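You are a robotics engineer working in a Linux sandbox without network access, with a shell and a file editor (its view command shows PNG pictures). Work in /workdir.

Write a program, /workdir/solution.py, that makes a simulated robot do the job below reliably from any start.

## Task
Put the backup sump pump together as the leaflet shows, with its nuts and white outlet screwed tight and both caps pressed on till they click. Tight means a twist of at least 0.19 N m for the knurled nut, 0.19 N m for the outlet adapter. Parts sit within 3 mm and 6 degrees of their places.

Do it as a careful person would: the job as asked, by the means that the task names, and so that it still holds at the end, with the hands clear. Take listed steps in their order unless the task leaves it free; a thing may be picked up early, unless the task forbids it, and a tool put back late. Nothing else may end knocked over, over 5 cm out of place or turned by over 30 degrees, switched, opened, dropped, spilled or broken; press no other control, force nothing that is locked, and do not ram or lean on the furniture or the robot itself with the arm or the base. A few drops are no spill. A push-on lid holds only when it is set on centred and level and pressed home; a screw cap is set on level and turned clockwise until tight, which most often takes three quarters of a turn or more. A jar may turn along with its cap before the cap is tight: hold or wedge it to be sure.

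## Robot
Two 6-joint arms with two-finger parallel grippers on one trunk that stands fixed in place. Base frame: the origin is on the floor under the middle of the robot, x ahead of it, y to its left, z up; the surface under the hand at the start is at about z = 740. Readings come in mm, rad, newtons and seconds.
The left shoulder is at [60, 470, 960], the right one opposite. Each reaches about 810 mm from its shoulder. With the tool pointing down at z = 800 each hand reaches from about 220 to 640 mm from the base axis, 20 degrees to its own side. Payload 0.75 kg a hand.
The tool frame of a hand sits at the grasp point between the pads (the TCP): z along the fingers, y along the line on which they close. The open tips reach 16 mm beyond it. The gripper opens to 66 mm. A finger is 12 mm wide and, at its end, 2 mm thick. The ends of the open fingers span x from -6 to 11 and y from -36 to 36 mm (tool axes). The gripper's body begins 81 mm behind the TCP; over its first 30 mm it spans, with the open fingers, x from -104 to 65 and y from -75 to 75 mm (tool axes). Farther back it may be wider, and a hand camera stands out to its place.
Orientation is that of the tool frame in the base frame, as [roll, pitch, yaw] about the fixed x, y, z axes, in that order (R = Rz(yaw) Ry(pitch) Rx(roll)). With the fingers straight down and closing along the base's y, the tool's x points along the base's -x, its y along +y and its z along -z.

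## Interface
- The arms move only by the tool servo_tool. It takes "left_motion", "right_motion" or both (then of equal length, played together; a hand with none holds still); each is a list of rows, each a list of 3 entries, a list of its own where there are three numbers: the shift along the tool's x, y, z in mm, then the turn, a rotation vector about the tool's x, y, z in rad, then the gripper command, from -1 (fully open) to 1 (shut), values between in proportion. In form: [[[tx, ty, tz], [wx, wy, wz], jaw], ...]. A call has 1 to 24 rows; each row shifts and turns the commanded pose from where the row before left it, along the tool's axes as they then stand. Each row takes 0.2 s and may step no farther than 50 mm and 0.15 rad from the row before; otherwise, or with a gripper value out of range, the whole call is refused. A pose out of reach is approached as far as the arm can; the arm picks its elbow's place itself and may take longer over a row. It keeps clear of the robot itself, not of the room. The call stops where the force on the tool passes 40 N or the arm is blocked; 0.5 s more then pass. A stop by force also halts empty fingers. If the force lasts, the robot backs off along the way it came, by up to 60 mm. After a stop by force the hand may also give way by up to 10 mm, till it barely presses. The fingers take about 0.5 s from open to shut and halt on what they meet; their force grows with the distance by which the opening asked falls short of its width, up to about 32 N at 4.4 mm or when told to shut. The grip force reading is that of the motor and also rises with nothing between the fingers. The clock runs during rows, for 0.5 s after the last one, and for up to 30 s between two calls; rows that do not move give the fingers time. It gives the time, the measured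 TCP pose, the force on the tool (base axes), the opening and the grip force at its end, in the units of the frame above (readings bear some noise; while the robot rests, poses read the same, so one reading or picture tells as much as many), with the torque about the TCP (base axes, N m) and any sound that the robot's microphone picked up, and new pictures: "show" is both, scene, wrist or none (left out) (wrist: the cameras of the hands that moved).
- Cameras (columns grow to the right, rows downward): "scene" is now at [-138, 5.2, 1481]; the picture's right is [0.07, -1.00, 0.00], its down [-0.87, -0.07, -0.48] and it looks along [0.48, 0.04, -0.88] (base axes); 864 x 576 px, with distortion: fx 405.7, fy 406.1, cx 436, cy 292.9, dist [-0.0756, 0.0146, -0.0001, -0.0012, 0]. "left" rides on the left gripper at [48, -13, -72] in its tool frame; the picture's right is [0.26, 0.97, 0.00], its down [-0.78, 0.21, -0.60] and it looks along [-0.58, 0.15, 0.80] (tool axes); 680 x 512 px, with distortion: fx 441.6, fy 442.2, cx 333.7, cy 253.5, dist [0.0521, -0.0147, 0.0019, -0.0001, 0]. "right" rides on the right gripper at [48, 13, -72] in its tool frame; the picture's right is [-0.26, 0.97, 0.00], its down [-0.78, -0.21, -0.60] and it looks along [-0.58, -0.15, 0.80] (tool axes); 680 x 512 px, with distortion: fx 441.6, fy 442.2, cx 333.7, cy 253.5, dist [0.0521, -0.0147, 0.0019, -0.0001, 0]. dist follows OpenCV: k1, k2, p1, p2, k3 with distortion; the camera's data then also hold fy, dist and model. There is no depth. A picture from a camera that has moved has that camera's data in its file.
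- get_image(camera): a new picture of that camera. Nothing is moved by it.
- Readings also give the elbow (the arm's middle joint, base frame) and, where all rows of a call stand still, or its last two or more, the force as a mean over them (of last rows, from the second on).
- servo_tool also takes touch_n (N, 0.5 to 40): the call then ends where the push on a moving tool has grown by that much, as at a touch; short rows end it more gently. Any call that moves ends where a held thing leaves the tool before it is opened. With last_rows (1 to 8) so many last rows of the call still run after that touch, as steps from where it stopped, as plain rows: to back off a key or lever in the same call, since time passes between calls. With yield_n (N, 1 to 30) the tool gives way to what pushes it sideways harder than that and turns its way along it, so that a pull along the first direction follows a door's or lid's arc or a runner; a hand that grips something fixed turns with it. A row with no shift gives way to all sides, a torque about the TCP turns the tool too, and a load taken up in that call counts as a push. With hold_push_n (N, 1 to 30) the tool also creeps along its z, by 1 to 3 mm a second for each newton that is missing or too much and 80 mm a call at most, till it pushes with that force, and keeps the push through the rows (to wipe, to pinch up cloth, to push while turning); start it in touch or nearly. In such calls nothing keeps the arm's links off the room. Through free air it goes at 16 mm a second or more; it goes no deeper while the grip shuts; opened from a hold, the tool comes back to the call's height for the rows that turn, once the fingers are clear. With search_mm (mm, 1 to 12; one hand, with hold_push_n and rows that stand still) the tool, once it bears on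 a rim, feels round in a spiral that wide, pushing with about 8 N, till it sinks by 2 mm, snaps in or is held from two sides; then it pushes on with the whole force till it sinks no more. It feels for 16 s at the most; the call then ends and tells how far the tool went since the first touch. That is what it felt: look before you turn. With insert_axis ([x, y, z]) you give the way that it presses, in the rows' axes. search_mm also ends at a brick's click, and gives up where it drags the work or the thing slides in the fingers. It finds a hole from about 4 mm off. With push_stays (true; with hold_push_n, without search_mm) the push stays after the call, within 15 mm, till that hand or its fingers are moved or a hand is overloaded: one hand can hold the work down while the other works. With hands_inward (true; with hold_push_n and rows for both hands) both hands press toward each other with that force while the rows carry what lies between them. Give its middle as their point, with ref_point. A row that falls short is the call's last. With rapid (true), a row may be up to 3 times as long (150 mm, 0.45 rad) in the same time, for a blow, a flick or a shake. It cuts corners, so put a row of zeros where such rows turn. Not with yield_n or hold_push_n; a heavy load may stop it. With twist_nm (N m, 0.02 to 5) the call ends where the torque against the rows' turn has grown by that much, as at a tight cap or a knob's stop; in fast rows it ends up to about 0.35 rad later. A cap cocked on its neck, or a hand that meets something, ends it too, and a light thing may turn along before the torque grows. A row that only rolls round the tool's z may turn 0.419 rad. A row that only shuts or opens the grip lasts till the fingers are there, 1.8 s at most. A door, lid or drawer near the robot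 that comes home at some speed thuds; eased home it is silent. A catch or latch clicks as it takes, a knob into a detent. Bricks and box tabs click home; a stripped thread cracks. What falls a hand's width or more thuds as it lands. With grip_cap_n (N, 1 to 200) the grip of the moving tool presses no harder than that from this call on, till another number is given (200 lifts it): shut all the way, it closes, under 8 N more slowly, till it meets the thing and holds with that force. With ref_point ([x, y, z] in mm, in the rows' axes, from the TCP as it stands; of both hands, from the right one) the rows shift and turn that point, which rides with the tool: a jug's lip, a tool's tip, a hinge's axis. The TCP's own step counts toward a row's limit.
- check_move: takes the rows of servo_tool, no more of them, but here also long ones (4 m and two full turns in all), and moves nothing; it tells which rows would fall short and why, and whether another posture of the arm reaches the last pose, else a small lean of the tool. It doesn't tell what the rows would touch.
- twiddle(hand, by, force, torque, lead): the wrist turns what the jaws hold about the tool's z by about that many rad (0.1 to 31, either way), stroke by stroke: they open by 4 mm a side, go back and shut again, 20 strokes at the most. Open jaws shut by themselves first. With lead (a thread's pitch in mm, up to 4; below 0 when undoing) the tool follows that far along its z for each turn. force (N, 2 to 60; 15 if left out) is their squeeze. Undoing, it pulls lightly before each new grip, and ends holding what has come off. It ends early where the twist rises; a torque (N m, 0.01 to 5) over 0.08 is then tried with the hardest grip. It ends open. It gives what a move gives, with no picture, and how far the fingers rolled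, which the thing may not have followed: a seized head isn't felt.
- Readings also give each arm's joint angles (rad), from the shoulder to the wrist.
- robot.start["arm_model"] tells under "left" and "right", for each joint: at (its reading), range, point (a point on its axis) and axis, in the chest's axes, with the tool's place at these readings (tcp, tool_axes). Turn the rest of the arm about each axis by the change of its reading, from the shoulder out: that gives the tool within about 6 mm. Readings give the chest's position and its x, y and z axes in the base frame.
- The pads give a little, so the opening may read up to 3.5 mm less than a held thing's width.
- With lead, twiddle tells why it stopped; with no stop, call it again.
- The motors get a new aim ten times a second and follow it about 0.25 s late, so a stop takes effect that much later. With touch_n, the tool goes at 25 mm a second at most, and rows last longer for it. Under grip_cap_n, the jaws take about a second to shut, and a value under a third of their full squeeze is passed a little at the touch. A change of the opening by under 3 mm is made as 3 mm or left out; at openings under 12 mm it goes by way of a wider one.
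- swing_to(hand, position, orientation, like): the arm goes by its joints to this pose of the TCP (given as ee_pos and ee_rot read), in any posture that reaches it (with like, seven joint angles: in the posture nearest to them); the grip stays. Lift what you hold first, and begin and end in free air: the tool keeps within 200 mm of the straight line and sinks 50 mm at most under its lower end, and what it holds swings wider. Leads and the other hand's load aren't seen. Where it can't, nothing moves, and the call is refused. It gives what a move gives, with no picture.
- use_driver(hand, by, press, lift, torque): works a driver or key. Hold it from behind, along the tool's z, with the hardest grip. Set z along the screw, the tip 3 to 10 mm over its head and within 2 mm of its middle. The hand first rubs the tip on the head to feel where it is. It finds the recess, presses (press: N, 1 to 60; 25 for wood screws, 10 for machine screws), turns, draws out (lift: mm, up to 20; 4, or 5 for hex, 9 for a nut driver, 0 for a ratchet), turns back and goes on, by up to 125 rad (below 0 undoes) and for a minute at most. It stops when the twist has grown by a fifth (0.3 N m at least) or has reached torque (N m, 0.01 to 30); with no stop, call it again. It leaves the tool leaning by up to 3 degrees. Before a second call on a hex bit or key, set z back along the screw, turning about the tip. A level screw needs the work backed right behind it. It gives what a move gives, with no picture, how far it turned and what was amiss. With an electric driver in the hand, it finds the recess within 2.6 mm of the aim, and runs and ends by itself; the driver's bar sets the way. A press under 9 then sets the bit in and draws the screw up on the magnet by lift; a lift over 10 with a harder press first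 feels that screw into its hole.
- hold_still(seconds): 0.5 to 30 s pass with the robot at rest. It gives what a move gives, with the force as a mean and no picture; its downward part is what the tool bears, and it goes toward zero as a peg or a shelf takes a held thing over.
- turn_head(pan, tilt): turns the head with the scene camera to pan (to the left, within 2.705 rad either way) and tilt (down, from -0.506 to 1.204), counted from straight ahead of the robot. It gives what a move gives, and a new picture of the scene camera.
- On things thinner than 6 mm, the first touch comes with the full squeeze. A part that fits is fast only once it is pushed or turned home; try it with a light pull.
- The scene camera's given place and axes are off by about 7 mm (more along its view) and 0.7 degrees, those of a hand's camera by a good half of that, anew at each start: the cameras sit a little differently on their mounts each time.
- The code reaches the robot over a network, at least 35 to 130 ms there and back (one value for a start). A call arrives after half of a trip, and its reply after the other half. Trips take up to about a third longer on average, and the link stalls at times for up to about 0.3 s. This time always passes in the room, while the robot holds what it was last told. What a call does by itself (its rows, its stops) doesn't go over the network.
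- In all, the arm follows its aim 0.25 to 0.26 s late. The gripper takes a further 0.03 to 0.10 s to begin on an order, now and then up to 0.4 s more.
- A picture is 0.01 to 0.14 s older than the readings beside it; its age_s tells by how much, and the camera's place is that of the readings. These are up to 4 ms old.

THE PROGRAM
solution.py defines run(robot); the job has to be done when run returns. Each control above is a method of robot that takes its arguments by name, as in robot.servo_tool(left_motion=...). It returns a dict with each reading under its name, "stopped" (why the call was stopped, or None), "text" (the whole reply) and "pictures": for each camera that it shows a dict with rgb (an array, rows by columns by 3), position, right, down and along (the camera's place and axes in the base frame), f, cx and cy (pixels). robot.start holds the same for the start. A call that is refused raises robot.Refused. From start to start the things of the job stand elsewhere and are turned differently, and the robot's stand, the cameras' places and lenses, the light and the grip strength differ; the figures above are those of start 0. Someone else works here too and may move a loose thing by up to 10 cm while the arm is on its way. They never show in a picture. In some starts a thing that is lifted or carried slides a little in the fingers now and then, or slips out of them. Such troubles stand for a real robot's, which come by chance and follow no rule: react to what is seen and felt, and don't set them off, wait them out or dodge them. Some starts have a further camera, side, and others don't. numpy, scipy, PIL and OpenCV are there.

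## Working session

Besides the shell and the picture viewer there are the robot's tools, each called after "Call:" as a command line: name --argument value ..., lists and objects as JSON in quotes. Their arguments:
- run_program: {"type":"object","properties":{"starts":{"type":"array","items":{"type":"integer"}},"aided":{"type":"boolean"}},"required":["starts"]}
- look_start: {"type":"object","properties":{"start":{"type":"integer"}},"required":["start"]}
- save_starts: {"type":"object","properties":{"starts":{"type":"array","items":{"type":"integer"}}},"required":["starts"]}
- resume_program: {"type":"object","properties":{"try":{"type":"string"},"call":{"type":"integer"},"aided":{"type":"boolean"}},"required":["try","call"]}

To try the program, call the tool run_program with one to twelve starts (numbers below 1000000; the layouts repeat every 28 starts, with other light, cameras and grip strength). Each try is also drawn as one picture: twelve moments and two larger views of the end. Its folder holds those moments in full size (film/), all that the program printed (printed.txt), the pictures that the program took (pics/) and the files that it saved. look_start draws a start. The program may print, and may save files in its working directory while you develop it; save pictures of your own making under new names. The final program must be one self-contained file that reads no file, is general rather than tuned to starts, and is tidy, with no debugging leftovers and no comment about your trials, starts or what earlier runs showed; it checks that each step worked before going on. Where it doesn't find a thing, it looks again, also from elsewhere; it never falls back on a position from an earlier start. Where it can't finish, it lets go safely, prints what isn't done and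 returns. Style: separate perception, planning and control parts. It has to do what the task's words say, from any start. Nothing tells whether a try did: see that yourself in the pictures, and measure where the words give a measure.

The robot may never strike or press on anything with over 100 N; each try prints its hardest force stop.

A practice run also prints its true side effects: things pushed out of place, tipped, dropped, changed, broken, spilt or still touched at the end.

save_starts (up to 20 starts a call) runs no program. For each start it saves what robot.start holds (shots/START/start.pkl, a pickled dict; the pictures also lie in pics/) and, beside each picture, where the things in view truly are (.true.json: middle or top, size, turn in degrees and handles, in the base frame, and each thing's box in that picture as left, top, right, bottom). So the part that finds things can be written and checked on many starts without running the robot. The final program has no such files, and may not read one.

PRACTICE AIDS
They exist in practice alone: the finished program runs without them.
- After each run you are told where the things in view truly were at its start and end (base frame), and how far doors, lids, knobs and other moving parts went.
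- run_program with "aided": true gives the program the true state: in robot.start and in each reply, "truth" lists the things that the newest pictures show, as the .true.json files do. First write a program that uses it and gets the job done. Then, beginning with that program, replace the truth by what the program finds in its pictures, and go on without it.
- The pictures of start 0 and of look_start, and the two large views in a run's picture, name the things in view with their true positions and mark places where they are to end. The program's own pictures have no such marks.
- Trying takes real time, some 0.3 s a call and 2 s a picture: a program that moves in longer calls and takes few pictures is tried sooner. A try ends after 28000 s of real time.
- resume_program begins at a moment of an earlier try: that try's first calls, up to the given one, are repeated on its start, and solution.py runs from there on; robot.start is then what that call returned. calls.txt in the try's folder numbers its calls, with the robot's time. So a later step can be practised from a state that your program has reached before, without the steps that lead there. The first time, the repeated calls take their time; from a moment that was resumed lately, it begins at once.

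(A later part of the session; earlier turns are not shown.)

View /workdir/view/c0.png

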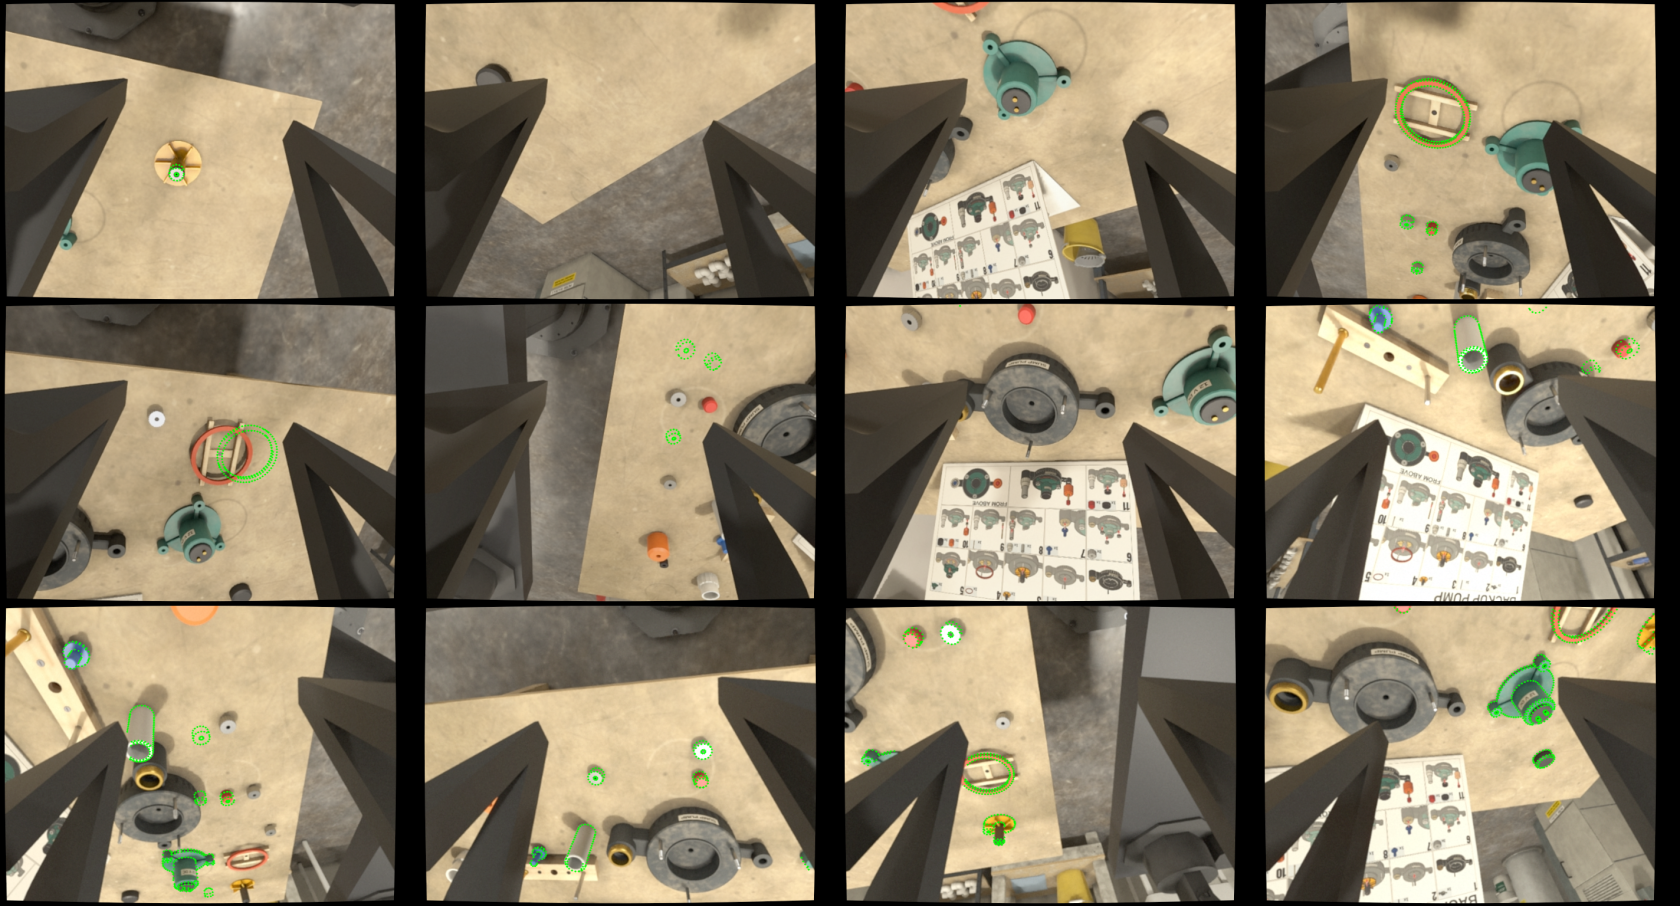

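```bash
cd /workdir; ls; ls dev dev/src; wc -l dev/src/*.py
```

```text
dev
pics
runs
shots
solution.py
start0
view
dev:
__pycache__
arm0.py
ba.py
ba2.pkl
ba2.py
build.py
cams_008_start3.pkl
core.py
devlib.py
dog.py
errm.py
fitfinger.py
geo.py
kin.py
lay.py
ld.py
mont.py
mounts.pkl
old
ov.py
posed.pkl
posed.py
shapes.py
src
t1.py
t10.py
t11.py
t12.py
t13.py
t2.py
t3.py
t4.py
t5.py
t6.py
t7.py
t8.py
t9.py
tones.pkl
topv.py
vis.py
x1.py
x2.py
x3.py

dev/src:
00_head.py
10_geometry.py
20_parts.py
30_vision.py
40_world.py
45_bench.py
50_plan.py
60_control.py
70_skills.py
   13 dev/src/00_head.py
  142 dev/src/10_geometry.py
  144 dev/src/20_parts.py
  308 dev/src/30_vision.py
  266 dev/src/40_world.py
  162 dev/src/45_bench.py
  222 dev/src/50_plan.py
  118 dev/src/60_control.py
  119 dev/src/70_skills.py
 1494 total
```

```bash
cd /workdir/dev/src; cat 00_head.py 10_geometry.py 20_parts.py
```

```text
"""Assemble the backup sump pump with two soft arms and their hand cameras.

The file has five parts: geometry, the parts of the pump, perception, planning and control.
Lengths are in mm and angles in rad; a pose is a 4 x 4 matrix.
"""
import itertools
from dataclasses import dataclass

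import cv2
import numpy as np
from scipy import ndimage
from scipy.optimize import least_squares
from scipy.spatial.transform import Rotation


# ======================================================================================
# Geometry
# ======================================================================================

X, Y, Z = range(3)
TABLE = 740.0
SIDE = {'left': 1.0, 'right': -1.0}
SHOULDER = {hand: np.array([60.0, 470.0 * side, 960.0]) for hand, side in SIDE.items()}
JOINT_AXES = (Z, Y, Y, Z, Y, Z)
JOINT_ORIGINS = ((0, 0, 0), (0, 0, 0), (60, 0, 300), (0, 0, 200), (0, 0, 100), (0, 0, 105))
UPPER_ARM, FOREARM, HAND_LENGTH = np.hypot(60, 300), 300.0, 200.0
ELBOW_STRAIGHT = np.arctan2(60, 300)
LINK_MASSES = ((1, 0.8, (20, 0, 200)), (2, 0.4, (0, 0, 100)), (3, 0.45, (0, 0, 60)), (5, 0.9, (0, 0, 0)))
FINGERTIP = 16.0
OPEN = 66.0


def turn(axis, angle):
    angle = np.asarray(angle, float)
    pose = np.tile(np.eye(4), angle.shape + (1, 1))
    i, j = (axis + 1) % 3, (axis + 2) % 3
    pose[..., i, i] = pose[..., j, j] = np.cos(angle)
    pose[..., j, i] = np.sin(angle)
    pose[..., i, j] = -np.sin(angle)
    return pose


def shift(offset):
    offset = np.asarray(offset, float)
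    pose = np.tile(np.eye(4), offset.shape[:-1] + (1, 1))
    pose[..., :3, 3] = offset
    return pose


def lift(height):
    return shift(np.multiply.outer(height, (0, 0, 1)))


def inverse(pose):
    return np.linalg.inv(pose)


def carry(pose, points):
    """Points of a frame, in the frame that holds the pose."""
    return points @ np.swapaxes(pose[..., :3, :3], -1, -2) + pose[..., None, :3, 3]


def spot(pose, point):
    return pose[..., :3, :3] @ np.asarray(point, float) + pose[..., :3, 3]


def from_twist(twist):
    pose = shift(twist[:3])
    pose[:3, :3] = Rotation.from_rotvec(twist[3:]).as_matrix()
    return pose


def to_twist(pose):
    return np.r_[pose[:3, 3], Rotation.from_matrix(pose[:3, :3]).as_rotvec()]


def adjoint(pose):
    """Matrix that takes a twist from a frame into the frame that holds its pose."""
    result = np.kron(np.eye(2), pose[:3, :3])
    result[:3, 3:] = np.cross(pose[:3, 3], pose[:3, :3], axis=0)
    return result


def norm(vectors):
    return np.linalg.norm(vectors, axis=-1)


def unit(vectors):
    return vectors / np.maximum(norm(vectors), 1e-9)[..., None]


def wrap(angle):
    return (angle + np.pi) % (2 * np.pi) - np.pi


def bearing(vector):
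    return np.arctan2(vector[..., 1], vector[..., 0])


def heading(angle):
    return np.stack([np.cos(angle), np.sin(angle), 0 * angle], -1)


def tilt_of(pose):
    return np.arccos(np.clip(pose[..., 2, 2], -1, 1))


def pointing(yaw, lean):
    """Tool turned fingers down, closing level, with the fingers leaning towards the bearing yaw."""
    return turn(Z, yaw) @ turn(Y, np.pi - np.asarray(lean))


def link_frames(joints):
    """Frames of the six joints and of the tool, seen from the shoulder."""
    frames, pose = [], np.eye(4)
    for i, (axis, origin) in enumerate(zip(JOINT_AXES, JOINT_ORIGINS)):
        pose = pose @ shift(origin) @ turn(axis, joints[..., i])
        frames.append(pose)
    return frames + [pose @ lift(HAND_LENGTH - JOINT_ORIGINS[5][2])]


def joints_for(pose):
    """Joint angles, elbow up, for tool poses seen from the shoulder; the elbow is straight if out of reach."""
    wrist = spot(pose, (0, 0, -HAND_LENGTH))
    cosine = (norm(wrist) ** 2 - UPPER_ARM ** 2 - FOREARM ** 2) / (2 * UPPER_ARM * FOREARM)
    bend = np.arccos(np.clip(cosine, -1, 1))
    waist, elbow = bearing(wrist), bend + ELBOW_STRAIGHT
    shoulder = (np.arctan2(norm(wrist[..., :2]), wrist[..., 2]) - ELBOW_STRAIGHT
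                - np.arctan2(FOREARM * np.sin(bend), UPPER_ARM + FOREARM * np.cos(bend)))
    rest = turn(Y, -shoulder - elbow) @ turn(Z, -waist) @ pose
    return np.stack([waist, shoulder, elbow, bearing(rest[..., :3, 2]), tilt_of(rest),
                     np.arctan2(rest[..., 2, 1], -rest[..., 2, 0])], -1)


def gravity_torques(joints):
    """Torque in N m that the weight of the arm puts on each joint."""
    frames = link_frames(joints)
    torques = np.zeros(np.shape(joints))
    for link, mass, centre in LINK_MASSES:
        for i in range(link + 1):
            lever, axis = spot(frames[link], centre) - frames[i][..., :3, 3], frames[i][..., :3, JOINT_AXES[i]]
            torques[..., i] += (axis[..., 1] * lever[..., 0] - axis[..., 0] * lever[..., 1]) * mass * 9.81e-3
    return torques


def finger_corners(length):
    """Corners (x, distance outside the opening) of a finger's section at a length from its tip."""
    back, front = -1.8 - 0.354 * length, 8 + 0.204 * length
    inner, outer = 0.097 * length, 2.3 + 0.424 * length
    return np.array([(back, inner), (front, inner), (front, outer), (back, outer)])


def finger_point(side, corner, length, width):
    x, outside = finger_corners(length)[corner]
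    return np.array([x, side * (width / 2 + outside), FINGERTIP - length])


# ======================================================================================
# The parts of the pump
# ======================================================================================

MATERIALS = ('table', 'wood', 'mirror', 'dark', 'steel', 'brass', 'white', 'grey', 'green', 'yellow', 'red', 'orange',
             'blue')


class Shape:
    """A rigid thing made of upright bodies of revolution and of boxes.

    A body is (x, y, profile). Its profile names materials and lists (radius, height) corners, from the
    bottom round the outside to the top. A box is (low corner, high corner, yaw, material). The solids are
    upright tubes (x, y, inner radius, outer radius, bottom, top) that stand in for it in collision checks.
    """

    def __init__(self, *bodies, boxes=(), solids=None):
        faces, rims = [], []
        for x, y, profile in bodies:
            corners, material = [], 0
            for entry in profile:
                if isinstance(entry, str):
                    material = MATERIALS.index(entry)
                else:
                    corners.append((*entry, material))
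            faces += [(x, y, *a[:2], *b) for a, b in zip(corners, corners[1:])]
            normals = [unit(np.array([b[1] - a[1], a[0] - b[0]])) for a, b in zip(corners, corners[1:])]
            for corner, below, above in zip(corners, normals[:1] + normals, normals + normals[-1:]):
                if corner[0] > 0 and (below @ above < 0.99 or below is above):
                    rims.append((x, y, *corner[:2], *unit(below + above)))
        self.faces, self.rims = np.array(faces, float).reshape(-1, 7), np.array(rims, float).reshape(-1, 6)
        self.boxes = [(np.array(low, float), np.array(high, float), turn(Z, yaw)[:3, :3]) for low, high, yaw, _ in boxes]
        self.materials = np.array([face[6] for face in faces] + [MATERIALS.index(box[3]) for box in boxes])
        self.hull = self.outline(np.array([0.0, 0.0, 1e4]), 8.0)[0]
        self.height, self.radius = self.hull[:, 2].max(), norm(self.hull[:, :2]).max()
        self.solids = np.array(solids or [(0, 0, 0, self.radius, 0, self.height)], float)
        self.round = len(bodies) == 1 and not boxes

    def cast(self, origin, rays):
        """Distance along each ray to the shape (infinite for a miss) and the face that it meets."""
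        x, y, r0, z0, r1, z1, _ = self.faces.T
        ox, oy, (dx, dy, dz) = origin[0] - x, origin[1] - y, rays.T[:, :, None]
        flat = z0 == z1
        with np.errstate(all='ignore'):
            slope = np.where(flat, 0, (r1 - r0) / (z1 - z0))
            radius = r0 + slope * (origin[2] - z0)
            a, b = dx * dx + dy * dy - (slope * dz) ** 2, ox * dx + oy * dy - radius * slope * dz
            root = np.sqrt(b * b - a * (ox * ox + oy * oy - radius * radius))
            depth = np.full(a.shape, np.inf)
            for t in ((-b - root) / a, (-b + root) / a):
                z = origin[2] + t * dz
                depth = np.where(~flat & (t > 0) & ((z - z0) * (z - z1) <= 0) & (t < depth), t, depth)
            t = (z0 - origin[2]) / dz
            radius = np.hypot(ox + t * dx, oy + t * dy)
            depth = np.where(flat & (t > 0) & ((radius - r0) * (radius - r1) <= 0), t, depth)
            for low, high, axes in self.boxes:
                a, b = (low - origin @ axes) / (rays @ axes), (high - origin @ axes) / (rays @ axes)
                near, far = np.minimum(a, b).max(1), np.maximum(a, b).min(1)
                depth = np.c_[depth, np.where((near < far) & (near > 0), near, np.inf)]
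        return depth.min(1), depth.argmin(1)

    def outline(self, eye, step):
        """Points, tangents and outward normals of all lines that may show as edges from the eye."""
        lines = []

        def add(points, tangents, normals):
            lines.append(np.hstack(np.broadcast_arrays(points, tangents, normals)))

        def add_straight(start, end, normal):
            count = max(1, int(norm(end - start) / step))
            add(start + np.outer((np.arange(count) + 0.5) / count, end - start), unit(end - start), normal)

        up = np.array([0, 0, 1.0])
        for x, y, radius, z, outward, upward in self.rims:
            count = int(np.clip(2 * np.pi * radius / step, 8, 120))
            radial = heading((np.arange(count) + 0.5) * 2 * np.pi / count)
            add((x, y, z) + radius * radial, np.cross(up, radial), outward * radial + upward * up)
        for x, y, r0, z0, r1, z1, _ in self.faces:
            outward, upward = unit(np.array([z1 - z0, r0 - r1]))
            sight = eye - (x, y, z0)
            if outward > 0.2 and z1 - z0 > 0.7 * step:
                cosine = (r0 - upward * sight[2] / outward) / max(norm(sight[:2]), 1e-6)
                for radial in heading(bearing(sight) + np.arccos(cosine) * np.array([-1, 1])) if abs(cosine) < 1 else ():
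                    add_straight((x, y, z0) + r0 * radial, (x, y, z1) + r1 * radial, outward * radial + upward * up)
        for low, high, axes in self.boxes:
            for a, b in itertools.combinations(np.array(list(itertools.product((0, 1), repeat=3))), 2):
                if np.abs(a - b).sum() == 1:
                    add_straight(axes @ np.where(a, high, low), axes @ np.where(b, high, low), axes @ unit(a + b - 1.0))
        return np.hsplit(np.vstack(lines), 3)


def lathe(*profile, solids=None):
    return Shape((0, 0, profile), solids=solids)


STUD_ANGLES = np.radians([90, 210, 330])
STUDS = 64 * heading(STUD_ANGLES)[:, :2]
OUTLET, SOCKET = (118.0, 0.0), (-116.0, 0.0)
PINS = ((-8.0, 0.0), (8.0, 0.0))
PLAIN = ('shaft', 'rack')
IN_RACK = {'shaft': (60.0, 0.0, 4.0), 'rod': (-60.0, 0.0, 4.0)}

SHAPES = {
    'housing': Shape(
        (0, 0, ['dark', (0, 0), (73, 0), (76, 3), (76, 43), (74, 46), (44, 46), (44, 50), (41, 50), (41, 22),
                (4.5, 22), (4.5, 2)]),
        (*OUTLET, ['dark', (0, 0), (25, 0), (25, 50), (19.6, 50), 'brass', (19.6, 60), (17.8, 62), (14.7, 62),
                   (14.7, 42), 'dark', (9, 42), (9, 10)]),
        (*SOCKET, ['dark', (0, 0), (15, 0), (15, 30), (6.5, 30), (4.7, 28.5), (4.7, 5)]),
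        *[(x, y, ['dark', (2.8, 46), (2.8, 70), 'steel', (2.8, 83), (2, 84), (0, 84)]) for x, y in STUDS],
        boxes=[((70, -15, 0), (98, 15, 30), 0, 'dark'), ((-105, -9, 0), (-70, 9, 17), 0, 'dark')],
        solids=[(0, 0, 0, 76, 0, 22), (0, 0, 41, 76, 0, 46), (0, 0, 41, 44, 0, 50), (85, 0, 0, 17, 0, 30),
                (*OUTLET, 0, 25, 0, 42), (*OUTLET, 14.7, 25, 0, 50), (*OUTLET, 14.7, 19.6, 0, 62),
                (*SOCKET, 0, 15, 0, 30), (-82, 0, 0, 10, 0, 17), (-95, 0, 0, 10, 0, 17),
                *[(x, y, 0, 3, 0, 84) for x, y in STUDS]]),
    'shaft': lathe('mirror', (0, 0), (2.7, 0), (4, 1.5), (4, 74.5), 'steel', (2.7, 76), (0, 76)),
    'impeller': lathe('yellow', (4.3, 0), (38, 0), (38, 3), (12, 3), (12, 18), 'mirror', (12, 34), 'dark', (12, 49.5),
                      (10, 52), (4.3, 52), (4.3, 0), solids=[(0, 0, 0, 38, 0, 14), (0, 0, 0, 12, 0, 52)]),
    'ring': lathe('red', (45.7, 0), (53, 0), (53, 6), (45.7, 6), (45.7, 0), solids=[(0, 0, 45.7, 53, 0, 6)]),
    'motor': Shape(
        (0, 0, ['green', (0, 0), (55, 0), (55, 5.5), (28, 5.5), (28, 60), (26, 62), (20, 62), 'dark', (20, 67), (0, 67)]),
        *[(x, y, ['green', (3.3, 0), (10, 0), (10, 20), (3.3, 20), 'dark', (3.3, 0)]) for x, y in STUDS],
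        *[(x, y, ['brass', (2.9, 67), (2.9, 73), (0, 73)]) for x, y in PINS],
        solids=[(0, 0, 0, 55, 0, 12), (0, 0, 0, 28, 0, 62), (0, 0, 0, 20, 0, 67), (0, 0, 0, 11, 0, 73),
                *[(x, y, 0, 10, 0, 20) for x, y in STUDS]]),
    'nut': lathe('mirror', (3, 0), (8, 0), (8, 3.9), (12.3, 3.9), (12.3, 17), 'steel', (3, 17), 'dark', (3, 0)),
    'poppet': lathe('blue', (0, 0), (6.3, 0), (6.3, 8), (13.4, 8), (13.4, 12), (5.9, 12), (5.9, 37), (5, 38), (0, 38),
                    solids=[(0, 0, 0, 13.4, 0, 12), (0, 0, 0, 5.9, 0, 38)]),
    'adapter': lathe('white', (20, 0), (25.8, 0), (25.8, 24), (21.5, 24), (21.5, 47), (18, 47), (17, 45.5), (17, 25),
                     (10.7, 25), 'dark', (10.7, 12), solids=[(0, 0, 0, 25.8, 0, 24), (0, 0, 0, 21.5, 0, 47)]),
    'riser': lathe('grey', (13, 0), (15.5, 0), (16.7, 1.2), (16.7, 78.8), (15.5, 80), (13, 80), (13, 0)),
    'rod': lathe('brass', (0, 0), (2.7, 0), (4, 1.5), (4, 18), (6.2, 18), (6.2, 21), (4, 21), (4, 133.5), (2.7, 135),
                 (0, 135), solids=[(0, 0, 0, 4, 0, 135), (0, 0, 0, 6.2, 18, 21)]),
    'bumper': lathe('dark', (4.3, 0), (11, 0), (11, 14), (4.3, 14), (4.3, 0)),
    'float': lathe('orange', (5.5, 0), (19, 0), (24, 5), (24, 45), (19, 50), (5.5, 50), (5.5, 0)),
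    'cap': lathe('dark', (0, 0), (24.7, 0), (24.7, 17), (20, 20), (0, 20)),
    'stop': lathe('red', (0, 0), (10.4, 0), (10.4, 15.5), (8, 19), (0, 19)),
    'rack': Shape(
        (0, 0, ['dark', (7, 22.05), (0, 22.05)]),
        boxes=[((-85, -20, 21.5), (85, 20, 22), 0, 'wood'), ((-85, -20, 0), (85, 20, 21.5), 0, 'table')],
        solids=[(x, 0, 0, 23, 0, 22) for x in np.linspace(-70, 70, 7)]),
}
```

```bash
cd /workdir/dev/src; cat 30_vision.py
```

```text
# ======================================================================================
# Perception: single pictures
# ======================================================================================

# Brightness, red over green and blue over green, as logarithms.
TONE_AXES = np.array([[1 / 3, 1 / 3, 1 / 3], [1, -1, 0], [0, -1, 1]], np.float32)
TONE_WEIGHTS = np.array([0.6, 1.3, 1.3])
# Each material's tone against that of the bench top, and its spread.
TONES, TONE_SPREADS = np.array([
    [(-0.10, 0.00, 0.00), (0.22, 0.025, 0.03)],
    [(0.28, 0.00, 0.01), (0.12, 0.025, 0.03)],
    [(-0.30, 0.00, 0.02), (0.30, 0.04, 0.06)],
    [(-0.93, -0.08, 0.16), (0.38, 0.06, 0.08)],
    [(0.12, -0.10, 0.19), (0.36, 0.05, 0.07)],
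    [(-0.50, 0.15, -0.50), (0.48, 0.10, 0.24)],
    [(0.05, -0.08, 0.15), (0.28, 0.035, 0.055)],
    [(-0.10, -0.09, 0.17), (0.24, 0.04, 0.06)],
    [(-0.58, -0.47, 0.13), (0.40, 0.14, 0.07)],
    [(-0.40, 0.24, -0.87), (0.36, 0.09, 0.34)],
    [(-0.52, 0.70, 0.00), (0.32, 0.18, 0.12)],
    [(-0.35, 0.50, -0.40), (0.30, 0.13, 0.18)],
    [(-0.48, -0.50, 0.66), (0.28, 0.14, 0.12)],
], np.float32).transpose(1, 0, 2)
SHINY = [MATERIALS.index(name) for name in ('mirror', 'steel', 'brass', 'grey')]
MIRROR = MATERIALS.index('mirror')
TONE_LOW, TONE_STEP, TONE_COUNT = np.float32([-2.0, -1.0, -1.8]), np.float32([0.1, 0.02, 0.025]), (32, 116, 120)


def likeness_tables():
    """For each material and each tone, how much that tone speaks for the material, from 0 to 1."""
    tones = TONE_LOW + TONE_STEP * np.indices(TONE_COUNT, np.float32).reshape(3, -1).T
    densities = np.array([(1 + (((tones - tone) / spread) ** 2).sum(1) / 8) ** -5.5 / spread.prod()
                          for tone, spread in zip(TONES, TONE_SPREADS)])
    densities[MIRROR] = 0
    return densities / (0.9 * densities + 0.1 * densities.max(0) + 0.5 * densities[0] * (densities != densities[0]) + 4)


LIKENESS = likeness_tables()


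class Picture:
    """One undistorted picture of a hand camera. Poses and points given to it are in the camera's frame."""

    def __init__(self, data):
        self.lens = np.array([[data['f'], 0, data['cx']], [0, data.get('fy', data['f']), data['cy']], [0, 0, 1.0]])
        distortion = np.array(data.get('dist', np.zeros(5)), float)
        self.rgb = cv2.undistort(np.ascontiguousarray(data['rgb']), self.lens, distortion)
        self.smooth = cv2.GaussianBlur(self.rgb.astype(np.float32), (0, 0), 0.7)
        self.tone = np.log(cv2.GaussianBlur(self.smooth, (0, 0), 0.8) + 12) @ TONE_AXES.T
        self.size = np.array(self.rgb.shape[1::-1])
        inside = cv2.undistort(np.full(self.rgb.shape[:2], 255, np.uint8), self.lens, distortion)
        self.free = cv2.erode(inside, np.ones((5, 5)), borderValue=0) > 250
        self.bench = np.zeros(3, np.float32)
        self.maps = {}

    def project(self, points):
        pixels = points @ self.lens.T
        return pixels[..., :2] / np.maximum(pixels[..., 2:], 1e-3)

    def rays(self, pixels):
        return unit(np.c_[pixels, np.ones(len(pixels))] @ np.linalg.inv(self.lens).T)

    def grid(self, step, low=(0, 0), high=None):
        high = self.size if high is None else high
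        return np.stack(np.meshgrid(np.arange(low[0], high[0], step), np.arange(low[1], high[1], step)), -1)

    def at(self, layer, pixels):
        index = np.clip(np.rint(pixels), 0, self.size - 1).astype(int)
        return layer[index[..., 1], index[..., 0]]

    def mark(self, layer, points, margin):
        """Set a layer to 1 within the outline of the points and a margin round it."""
        if points[:, 2].mean() > 10:
            outline = cv2.convexHull(np.clip(self.project(points), -9000, 9000).astype(np.int32))
            cv2.fillConvexPoly(layer, outline, 1)
            cv2.polylines(layer, [outline], True, 1, 2 * margin)

    def hide_fingers(self, mount, width):
        hidden = np.zeros(self.free.shape, np.uint8)
        for side in (-1, 1):
            finger = [finger_point(side, corner, length, width) for corner in range(4) for length in (0, 80)]
            root = [(x, side * (width / 2 + y), z) for y in (8, 34)
                    for x, z in ((15, -32), (26, -44), (30, -56), (30, -70), (-10, -70), (-10, -32))]
            for points in (finger, root):
                self.mark(hidden, carry(inverse(mount), np.array(points, float)), 4)
        self.free &= hidden == 0

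    def likeness(self, material):
        """Map from 0 to 1 of how much each pixel looks like the material."""
        if not self.maps:
            index = np.rint((self.tone - self.bench - TONE_LOW) / TONE_STEP).astype(np.int32)
            self.maps['index'] = np.ravel_multi_index(np.moveaxis(index, -1, 0), TONE_COUNT, mode='clip')
        if material not in self.maps:
            self.maps[material] = LIKENESS[material][self.maps['index']]
        return self.maps[material]

    def find_edges(self, pixels, normals, behind, ahead, reach):
        """Offset along each normal to the likeliest edge between two materials, and its strength (0 for none)."""
        line = pixels[:, None] + normals[:, None] * np.arange(-reach - 2, reach + 3)[:, None]
        along = normals[:, None, ::-1] * (1, -1)
        colour = sum(cv2.remap(self.smooth, (line + along * k).astype(np.float32), None, cv2.INTER_LINEAR,
                               borderMode=cv2.BORDER_REPLICATE) for k in (-1.5, 0, 1.5)) / 3
        step = colour[:, 2:] - colour[:, :-2]
        change = (step / ((colour[:, 2:] + colour[:, :-2]) / 2 + 12)) @ TONE_AXES.T * TONE_WEIGHTS
        expected = np.einsum('nsk,nk->ns', change, unit((TONES[ahead] - TONES[behind]) * TONE_WEIGHTS))
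        shading, shiny = np.abs(change[..., 0]), np.isin(behind, SHINY) | np.isin(ahead, SHINY)
        expected = np.where(shiny[:, None], np.maximum(expected, 0.6 * shading), expected)
        contrast = np.where((behind == ahead)[:, None], shading, expected)[:, 1:-1].clip(0)
        size = norm(step)
        peak = (size[:, 1:-1] >= size[:, :-2]) & (size[:, 1:-1] > size[:, 2:]) & self.at(self.free, line[:, 2:-2])
        strength = peak * contrast / (contrast + 0.12)
        offsets = np.arange(-reach, reach + 1)
        best, rows = (strength * np.exp(-(offsets / reach) ** 2)).argmax(1), np.arange(len(pixels))
        before, top, after = (size[rows, best + k] for k in range(3))
        fine = np.clip(0.5 * (before - after) / np.minimum(before - 2 * top + after, -1e-6), -0.5, 0.5)
        return offsets[best] + fine, strength[rows, best] * (strength[rows, best] > 0.13)


def nominal_mount(hand):
    axes = turn(Z, np.radians(-14.8) * SIDE[hand]) @ turn(Y, np.radians(-36.6)) @ turn(Z, np.pi / 2)
    return shift((48, -13 * SIDE[hand], -72)) @ axes


def fit_mount(hand, pictures):
    """The camera's true pose on the tool, from the edges of the open fingers."""
    points, directions, insides = [], [], []
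    for side in (-1, 1):
        for start, end, count in (((0, 0), (1, 0), 5), ((2, 0), (2, 45), 16), ((0, 0), (0, 45), 16)):
            a, b = finger_point(side, *start, OPEN), finger_point(side, *end, OPEN)
            points += list(a + np.outer((np.arange(count) + 0.7) / (count + 0.4), b - a))
            directions += [b - a] * count
            insides += [(0, side * (OPEN / 2 + 6), -12)] * count
    points, directions, insides = np.array(points), np.array(directions), np.array(insides)
    dark, table = np.full(len(points), MATERIALS.index('dark')), np.zeros(len(points), int)

    def mount(error):
        return shift(error[:3]) @ nominal_mount(hand) @ from_twist(np.r_[0, 0, 0, error[3:]])

    def seen(error, what):
        return pictures[0].project(carry(inverse(mount(error)), what))

    error = np.zeros(6)
    for reach in (40, 30, 20, 12, 8, 5, 4):
        pixels = seen(error, points)
        normals = unit(seen(error, points + 0.01 * directions) - pixels)[:, ::-1] * (-1, 1)
        normals *= np.sign(((pixels - seen(error, insides)) * normals).sum(1))[:, None]
        offsets, strengths = np.array([p.find_edges(pixels, normals, dark, table, reach) for p in pictures]).swapaxes(0, 1)
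        weights = strengths * (strengths > 0.55) * pictures[0].at(pictures[0].free, pixels) / max(0.5, reach / 8)

        def misfit(trial):
            moved = ((seen(trial, points) - pixels) * normals).sum(1)
            return np.r_[((moved - offsets) * weights).ravel(), trial / (4, 3, 5, 0.006, 0.006, 0.006)]
        error = least_squares(misfit, error, loss='soft_l1', x_scale='jac').x
    return mount(error)


def cast_scene(scene, rays):
    """Depth, index in the scene (-1 for none), face and material that each ray meets first."""
    depth = np.full(len(rays), np.inf)
    owner, face, material = np.full(len(rays), -1), np.zeros(len(rays), int), np.zeros(len(rays), int)
    for index, (shape, pose) in enumerate(scene):
        middle = spot(pose, (0, 0, shape.height / 2))
        near = np.flatnonzero(middle @ middle - (rays @ middle) ** 2 < shape.radius ** 2 + shape.height ** 2 / 4 + 4)
        if len(near):
            distance, hit = shape.cast(inverse(pose)[:3, 3], rays[near] @ pose[:3, :3])
            first = distance < depth[near]
            near, hit = near[first], hit[first]
            depth[near], owner[near], face[near], material[near] = distance[first], index, hit, shape.materials[hit]
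    return depth, owner, face, material


def visible_edges(picture, shape, pose, others):
    """Edge points of a shape that the picture should show: points, pixels, normals and the materials on both sides."""
    eye = inverse(pose)[:3, 3]
    scene = [(shape, pose)] + others
    points, tangents, outward = shape.outline(eye, 5 * norm(eye - (0, 0, shape.height / 2)) / picture.lens[0, 0])
    placed = carry(pose, points + 0.08 * outward)
    shown = np.flatnonzero((placed[:, 2] > 20) & picture.at(picture.free, picture.project(placed)))
    shown = shown[cast_scene(scene, unit(placed[shown]))[0] > norm(placed[shown])]
    points, pixels = points[shown], picture.project(carry(pose, points[shown]))
    normals = unit(picture.project(carry(pose, points + 0.1 * tangents[shown])) - pixels)[:, ::-1] * (-1, 1)
    beside = np.vstack([pixels + normals * offset for offset in (-0.6, 0.6, -2.2, 2.2)])
    _, owner, face, material = (layer.reshape(4, -1) for layer in cast_scene(scene, picture.rays(beside)))
    face = face + 1000 * owner
    clean = (face[0] != face[1]) & (material[:2] == material[2:]).all(0)
    clean &= (material[0] != material[1]) | (face[:2] == face[2:]).all(0)
    return points[clean], pixels[clean], normals[clean], material[0, clean], material[1, clean]


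def pixel_motion(picture, pose, points, directions):
    """How far each point's pixel moves along a direction for each component of a twist in the shape's frame."""
    placed = carry(pose, points)
    gradient = directions * np.diag(picture.lens)[:2] / placed[:, 2:]
    gradient = np.c_[gradient, -(gradient * placed[:, :2]).sum(1) / placed[:, 2]] @ pose[:3, :3]
    return np.c_[gradient, np.cross(points, gradient)]


@dataclass
class Cover:
    """How well colours agree with a shape's silhouette."""
    score: float = 0.0
    offset: np.ndarray = None
    area: float = 0.0
    share: float = 0.0
    on_bench: float = 0.0


def match_colours(picture, shape, pose, others, reach=0.0):
    """Slide a shape's silhouette by up to reach pixels to where its colours are inside it and not round it."""
    hull = carry(pose, shape.hull)
    if hull[:, 2].max() < 20:
        return Cover()
    corners = picture.project(hull[hull[:, 2] > 10])
    pad = 4 + 0.08 * min(np.ptp(corners, axis=0).max(), 400)
    low, high = np.maximum(corners.min(0) - pad, -reach - 30), np.minimum(corners.max(0) + pad, picture.size + reach + 30)
    if (high - low < 4).any():
        return Cover()
    step = max(1.2, np.sqrt((high - low).prod() / 2500))
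    grid = picture.grid(step, low, high)
    pixels = grid.reshape(-1, 2)
    _, owner, _, material = cast_scene([(shape, pose)] + others, picture.rays(pixels))
    own = owner == 0
    spread = [ndimage.binary_dilation(own.reshape(grid.shape[:2]), iterations=k).ravel() for k in (1, 2 + int(3 / step))]
    band = spread[1] & ~spread[0] & (owner < 0)
    own &= material != MIRROR
    if own.sum() < 8:
        return Cover()
    inside, outside = (np.flatnonzero(mask)[::1 + mask.sum() // 300] for mask in (own, band))
    stride = max(1.0, reach / 10)
    offsets = picture.grid(stride, (-reach, -reach), (reach + 0.5, reach + 0.5)).reshape(-1, 2)

    def mean_likeness(points, materials):
        moved = pixels[points] + offsets[:, None]
        free, value = picture.at(picture.free, moved), np.zeros(moved.shape[:2])
        for kind in np.unique(materials):
            value[:, materials == kind] = picture.at(picture.likeness(kind), moved[:, materials == kind])
        return (value * free).sum(1) / (free.sum(1) + 1e-6), free.sum(1) / max(len(points), 1)

    filled, share = mean_likeness(inside, material[inside])
    spilt, _ = mean_likeness(outside, np.full(len(outside), np.bincount(material[own]).argmax()))
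    score = filled * (1 - 0.8 * spilt)
    best = (score * np.minimum(1, share / max(0.5 * share.max(), 1e-6)) - 0.05 * norm(offsets) / (reach + 1)).argmax()
    on_bench = mean_likeness(outside, np.zeros(len(outside), int))[0][best]
    return Cover(score[best], offsets[best], share[best] * own.sum() * step ** 2, share[best], on_bench)


def match_edges(picture, shape, pose, others, reach=0.0):
    """Slide a shape's edges by up to reach pixels to where the brightness changes most across them."""
    points, pixels, normals, _, _ = visible_edges(picture, shape, pose, others)
    if len(points) < 8:
        return Cover()
    offsets = picture.grid(1.5, (-reach, -reach), (reach + 0.5, reach + 0.5)).reshape(-1, 2)
    moved = pixels + offsets[:, None]
    change = np.abs(picture.at(picture.tone[..., 0], moved + 1.5 * normals) - picture.at(picture.tone[..., 0], moved - 1.5 * normals))
    score = (picture.at(picture.free, moved) * change / (change + 0.06)).mean(1)
    best = (score - 0.1 * (norm(offsets) / (reach + 1)) ** 2).argmax()
    share = picture.at(picture.free, picture.project(carry(pose, shape.hull)) + offsets[best]).mean()
    return Cover(score[best], offsets[best], 20.0 * len(points), share, 1.0)


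@dataclass
class Fit:
    """A shape's pose fitted to edges. The information and the pull are the edges' own, without the prior."""
    pose: np.ndarray
    information: np.ndarray
    pull: np.ndarray
    quality: float
    count: int
    surprise: float


def fit_edges(picture, shape, pose, prior, others, start=np.zeros(6), reach=6):
    """Fit a shape to a picture's edges, given the covariance of its pose; None if too little of it shows."""
    twist, stiffness = start.copy(), np.linalg.inv(prior)
    for reach in [r for r in (20, 13, 8, 5) if r <= reach] + [4, 3, 2]:
        fitted = pose @ from_twist(twist)
        points, pixels, normals, behind, ahead = visible_edges(picture, shape, fitted, others)
        if len(points) < 8:
            return None
        offsets, strengths = picture.find_edges(pixels, normals, behind, ahead, reach)
        motion = pixel_motion(picture, fitted, points, normals)
        blur = np.hypot(0.35, 0.2 * picture.lens[0, 0] / carry(fitted, points)[:, 2])
        faint = np.isin(behind, (0, MIRROR)) & np.isin(ahead, (0, MIRROR))
        step = np.zeros(6)
        for width in (reach, reach / 2, reach / 3, reach / 4):
            misfit = offsets - motion @ step
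            weights = np.where(faint, 0.4, 1) * strengths / (1 + (misfit / np.maximum(width, 1.5 * blur)) ** 2) ** 2
            weights = weights / blur ** 2 / max(1.0, weights.sum() / 14)
            information = motion.T @ (motion * weights[:, None])
            step = np.linalg.solve(information + stiffness, motion.T @ (weights * offsets) - stiffness @ twist)
        twist = twist + step
    misfit = offsets - motion @ step
    importance = np.where(faint | (behind == ahead), 0.3, 1.0)
    quality = importance @ ((strengths > 0) & (np.abs(misfit) < 0.6 + 1.5 * blur)) / importance.sum()
    return Fit(pose @ from_twist(twist), information, motion.T @ (weights * misfit), quality, len(points),
               twist @ stiffness @ twist)


def twist_for_offset(picture, shape, pose, prior, offset):
    """The likeliest twist that moves a shape's middle by an offset in pixels, and that middle's uncertainty."""
    hull = carry(pose, shape.hull)
    shown = (hull[:, 2] > 20) & picture.at(picture.free, picture.project(hull))
    middle = np.tile((shape.hull[shown] if shown.any() else shape.hull).mean(0), (2, 1))
    motion = pixel_motion(picture, pose, middle, np.eye(2))
    spread = motion @ prior @ motion.T
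    return prior @ motion.T @ np.linalg.solve(spread + np.eye(2), offset), np.sqrt(np.linalg.eigvalsh(spread)[-1])
```

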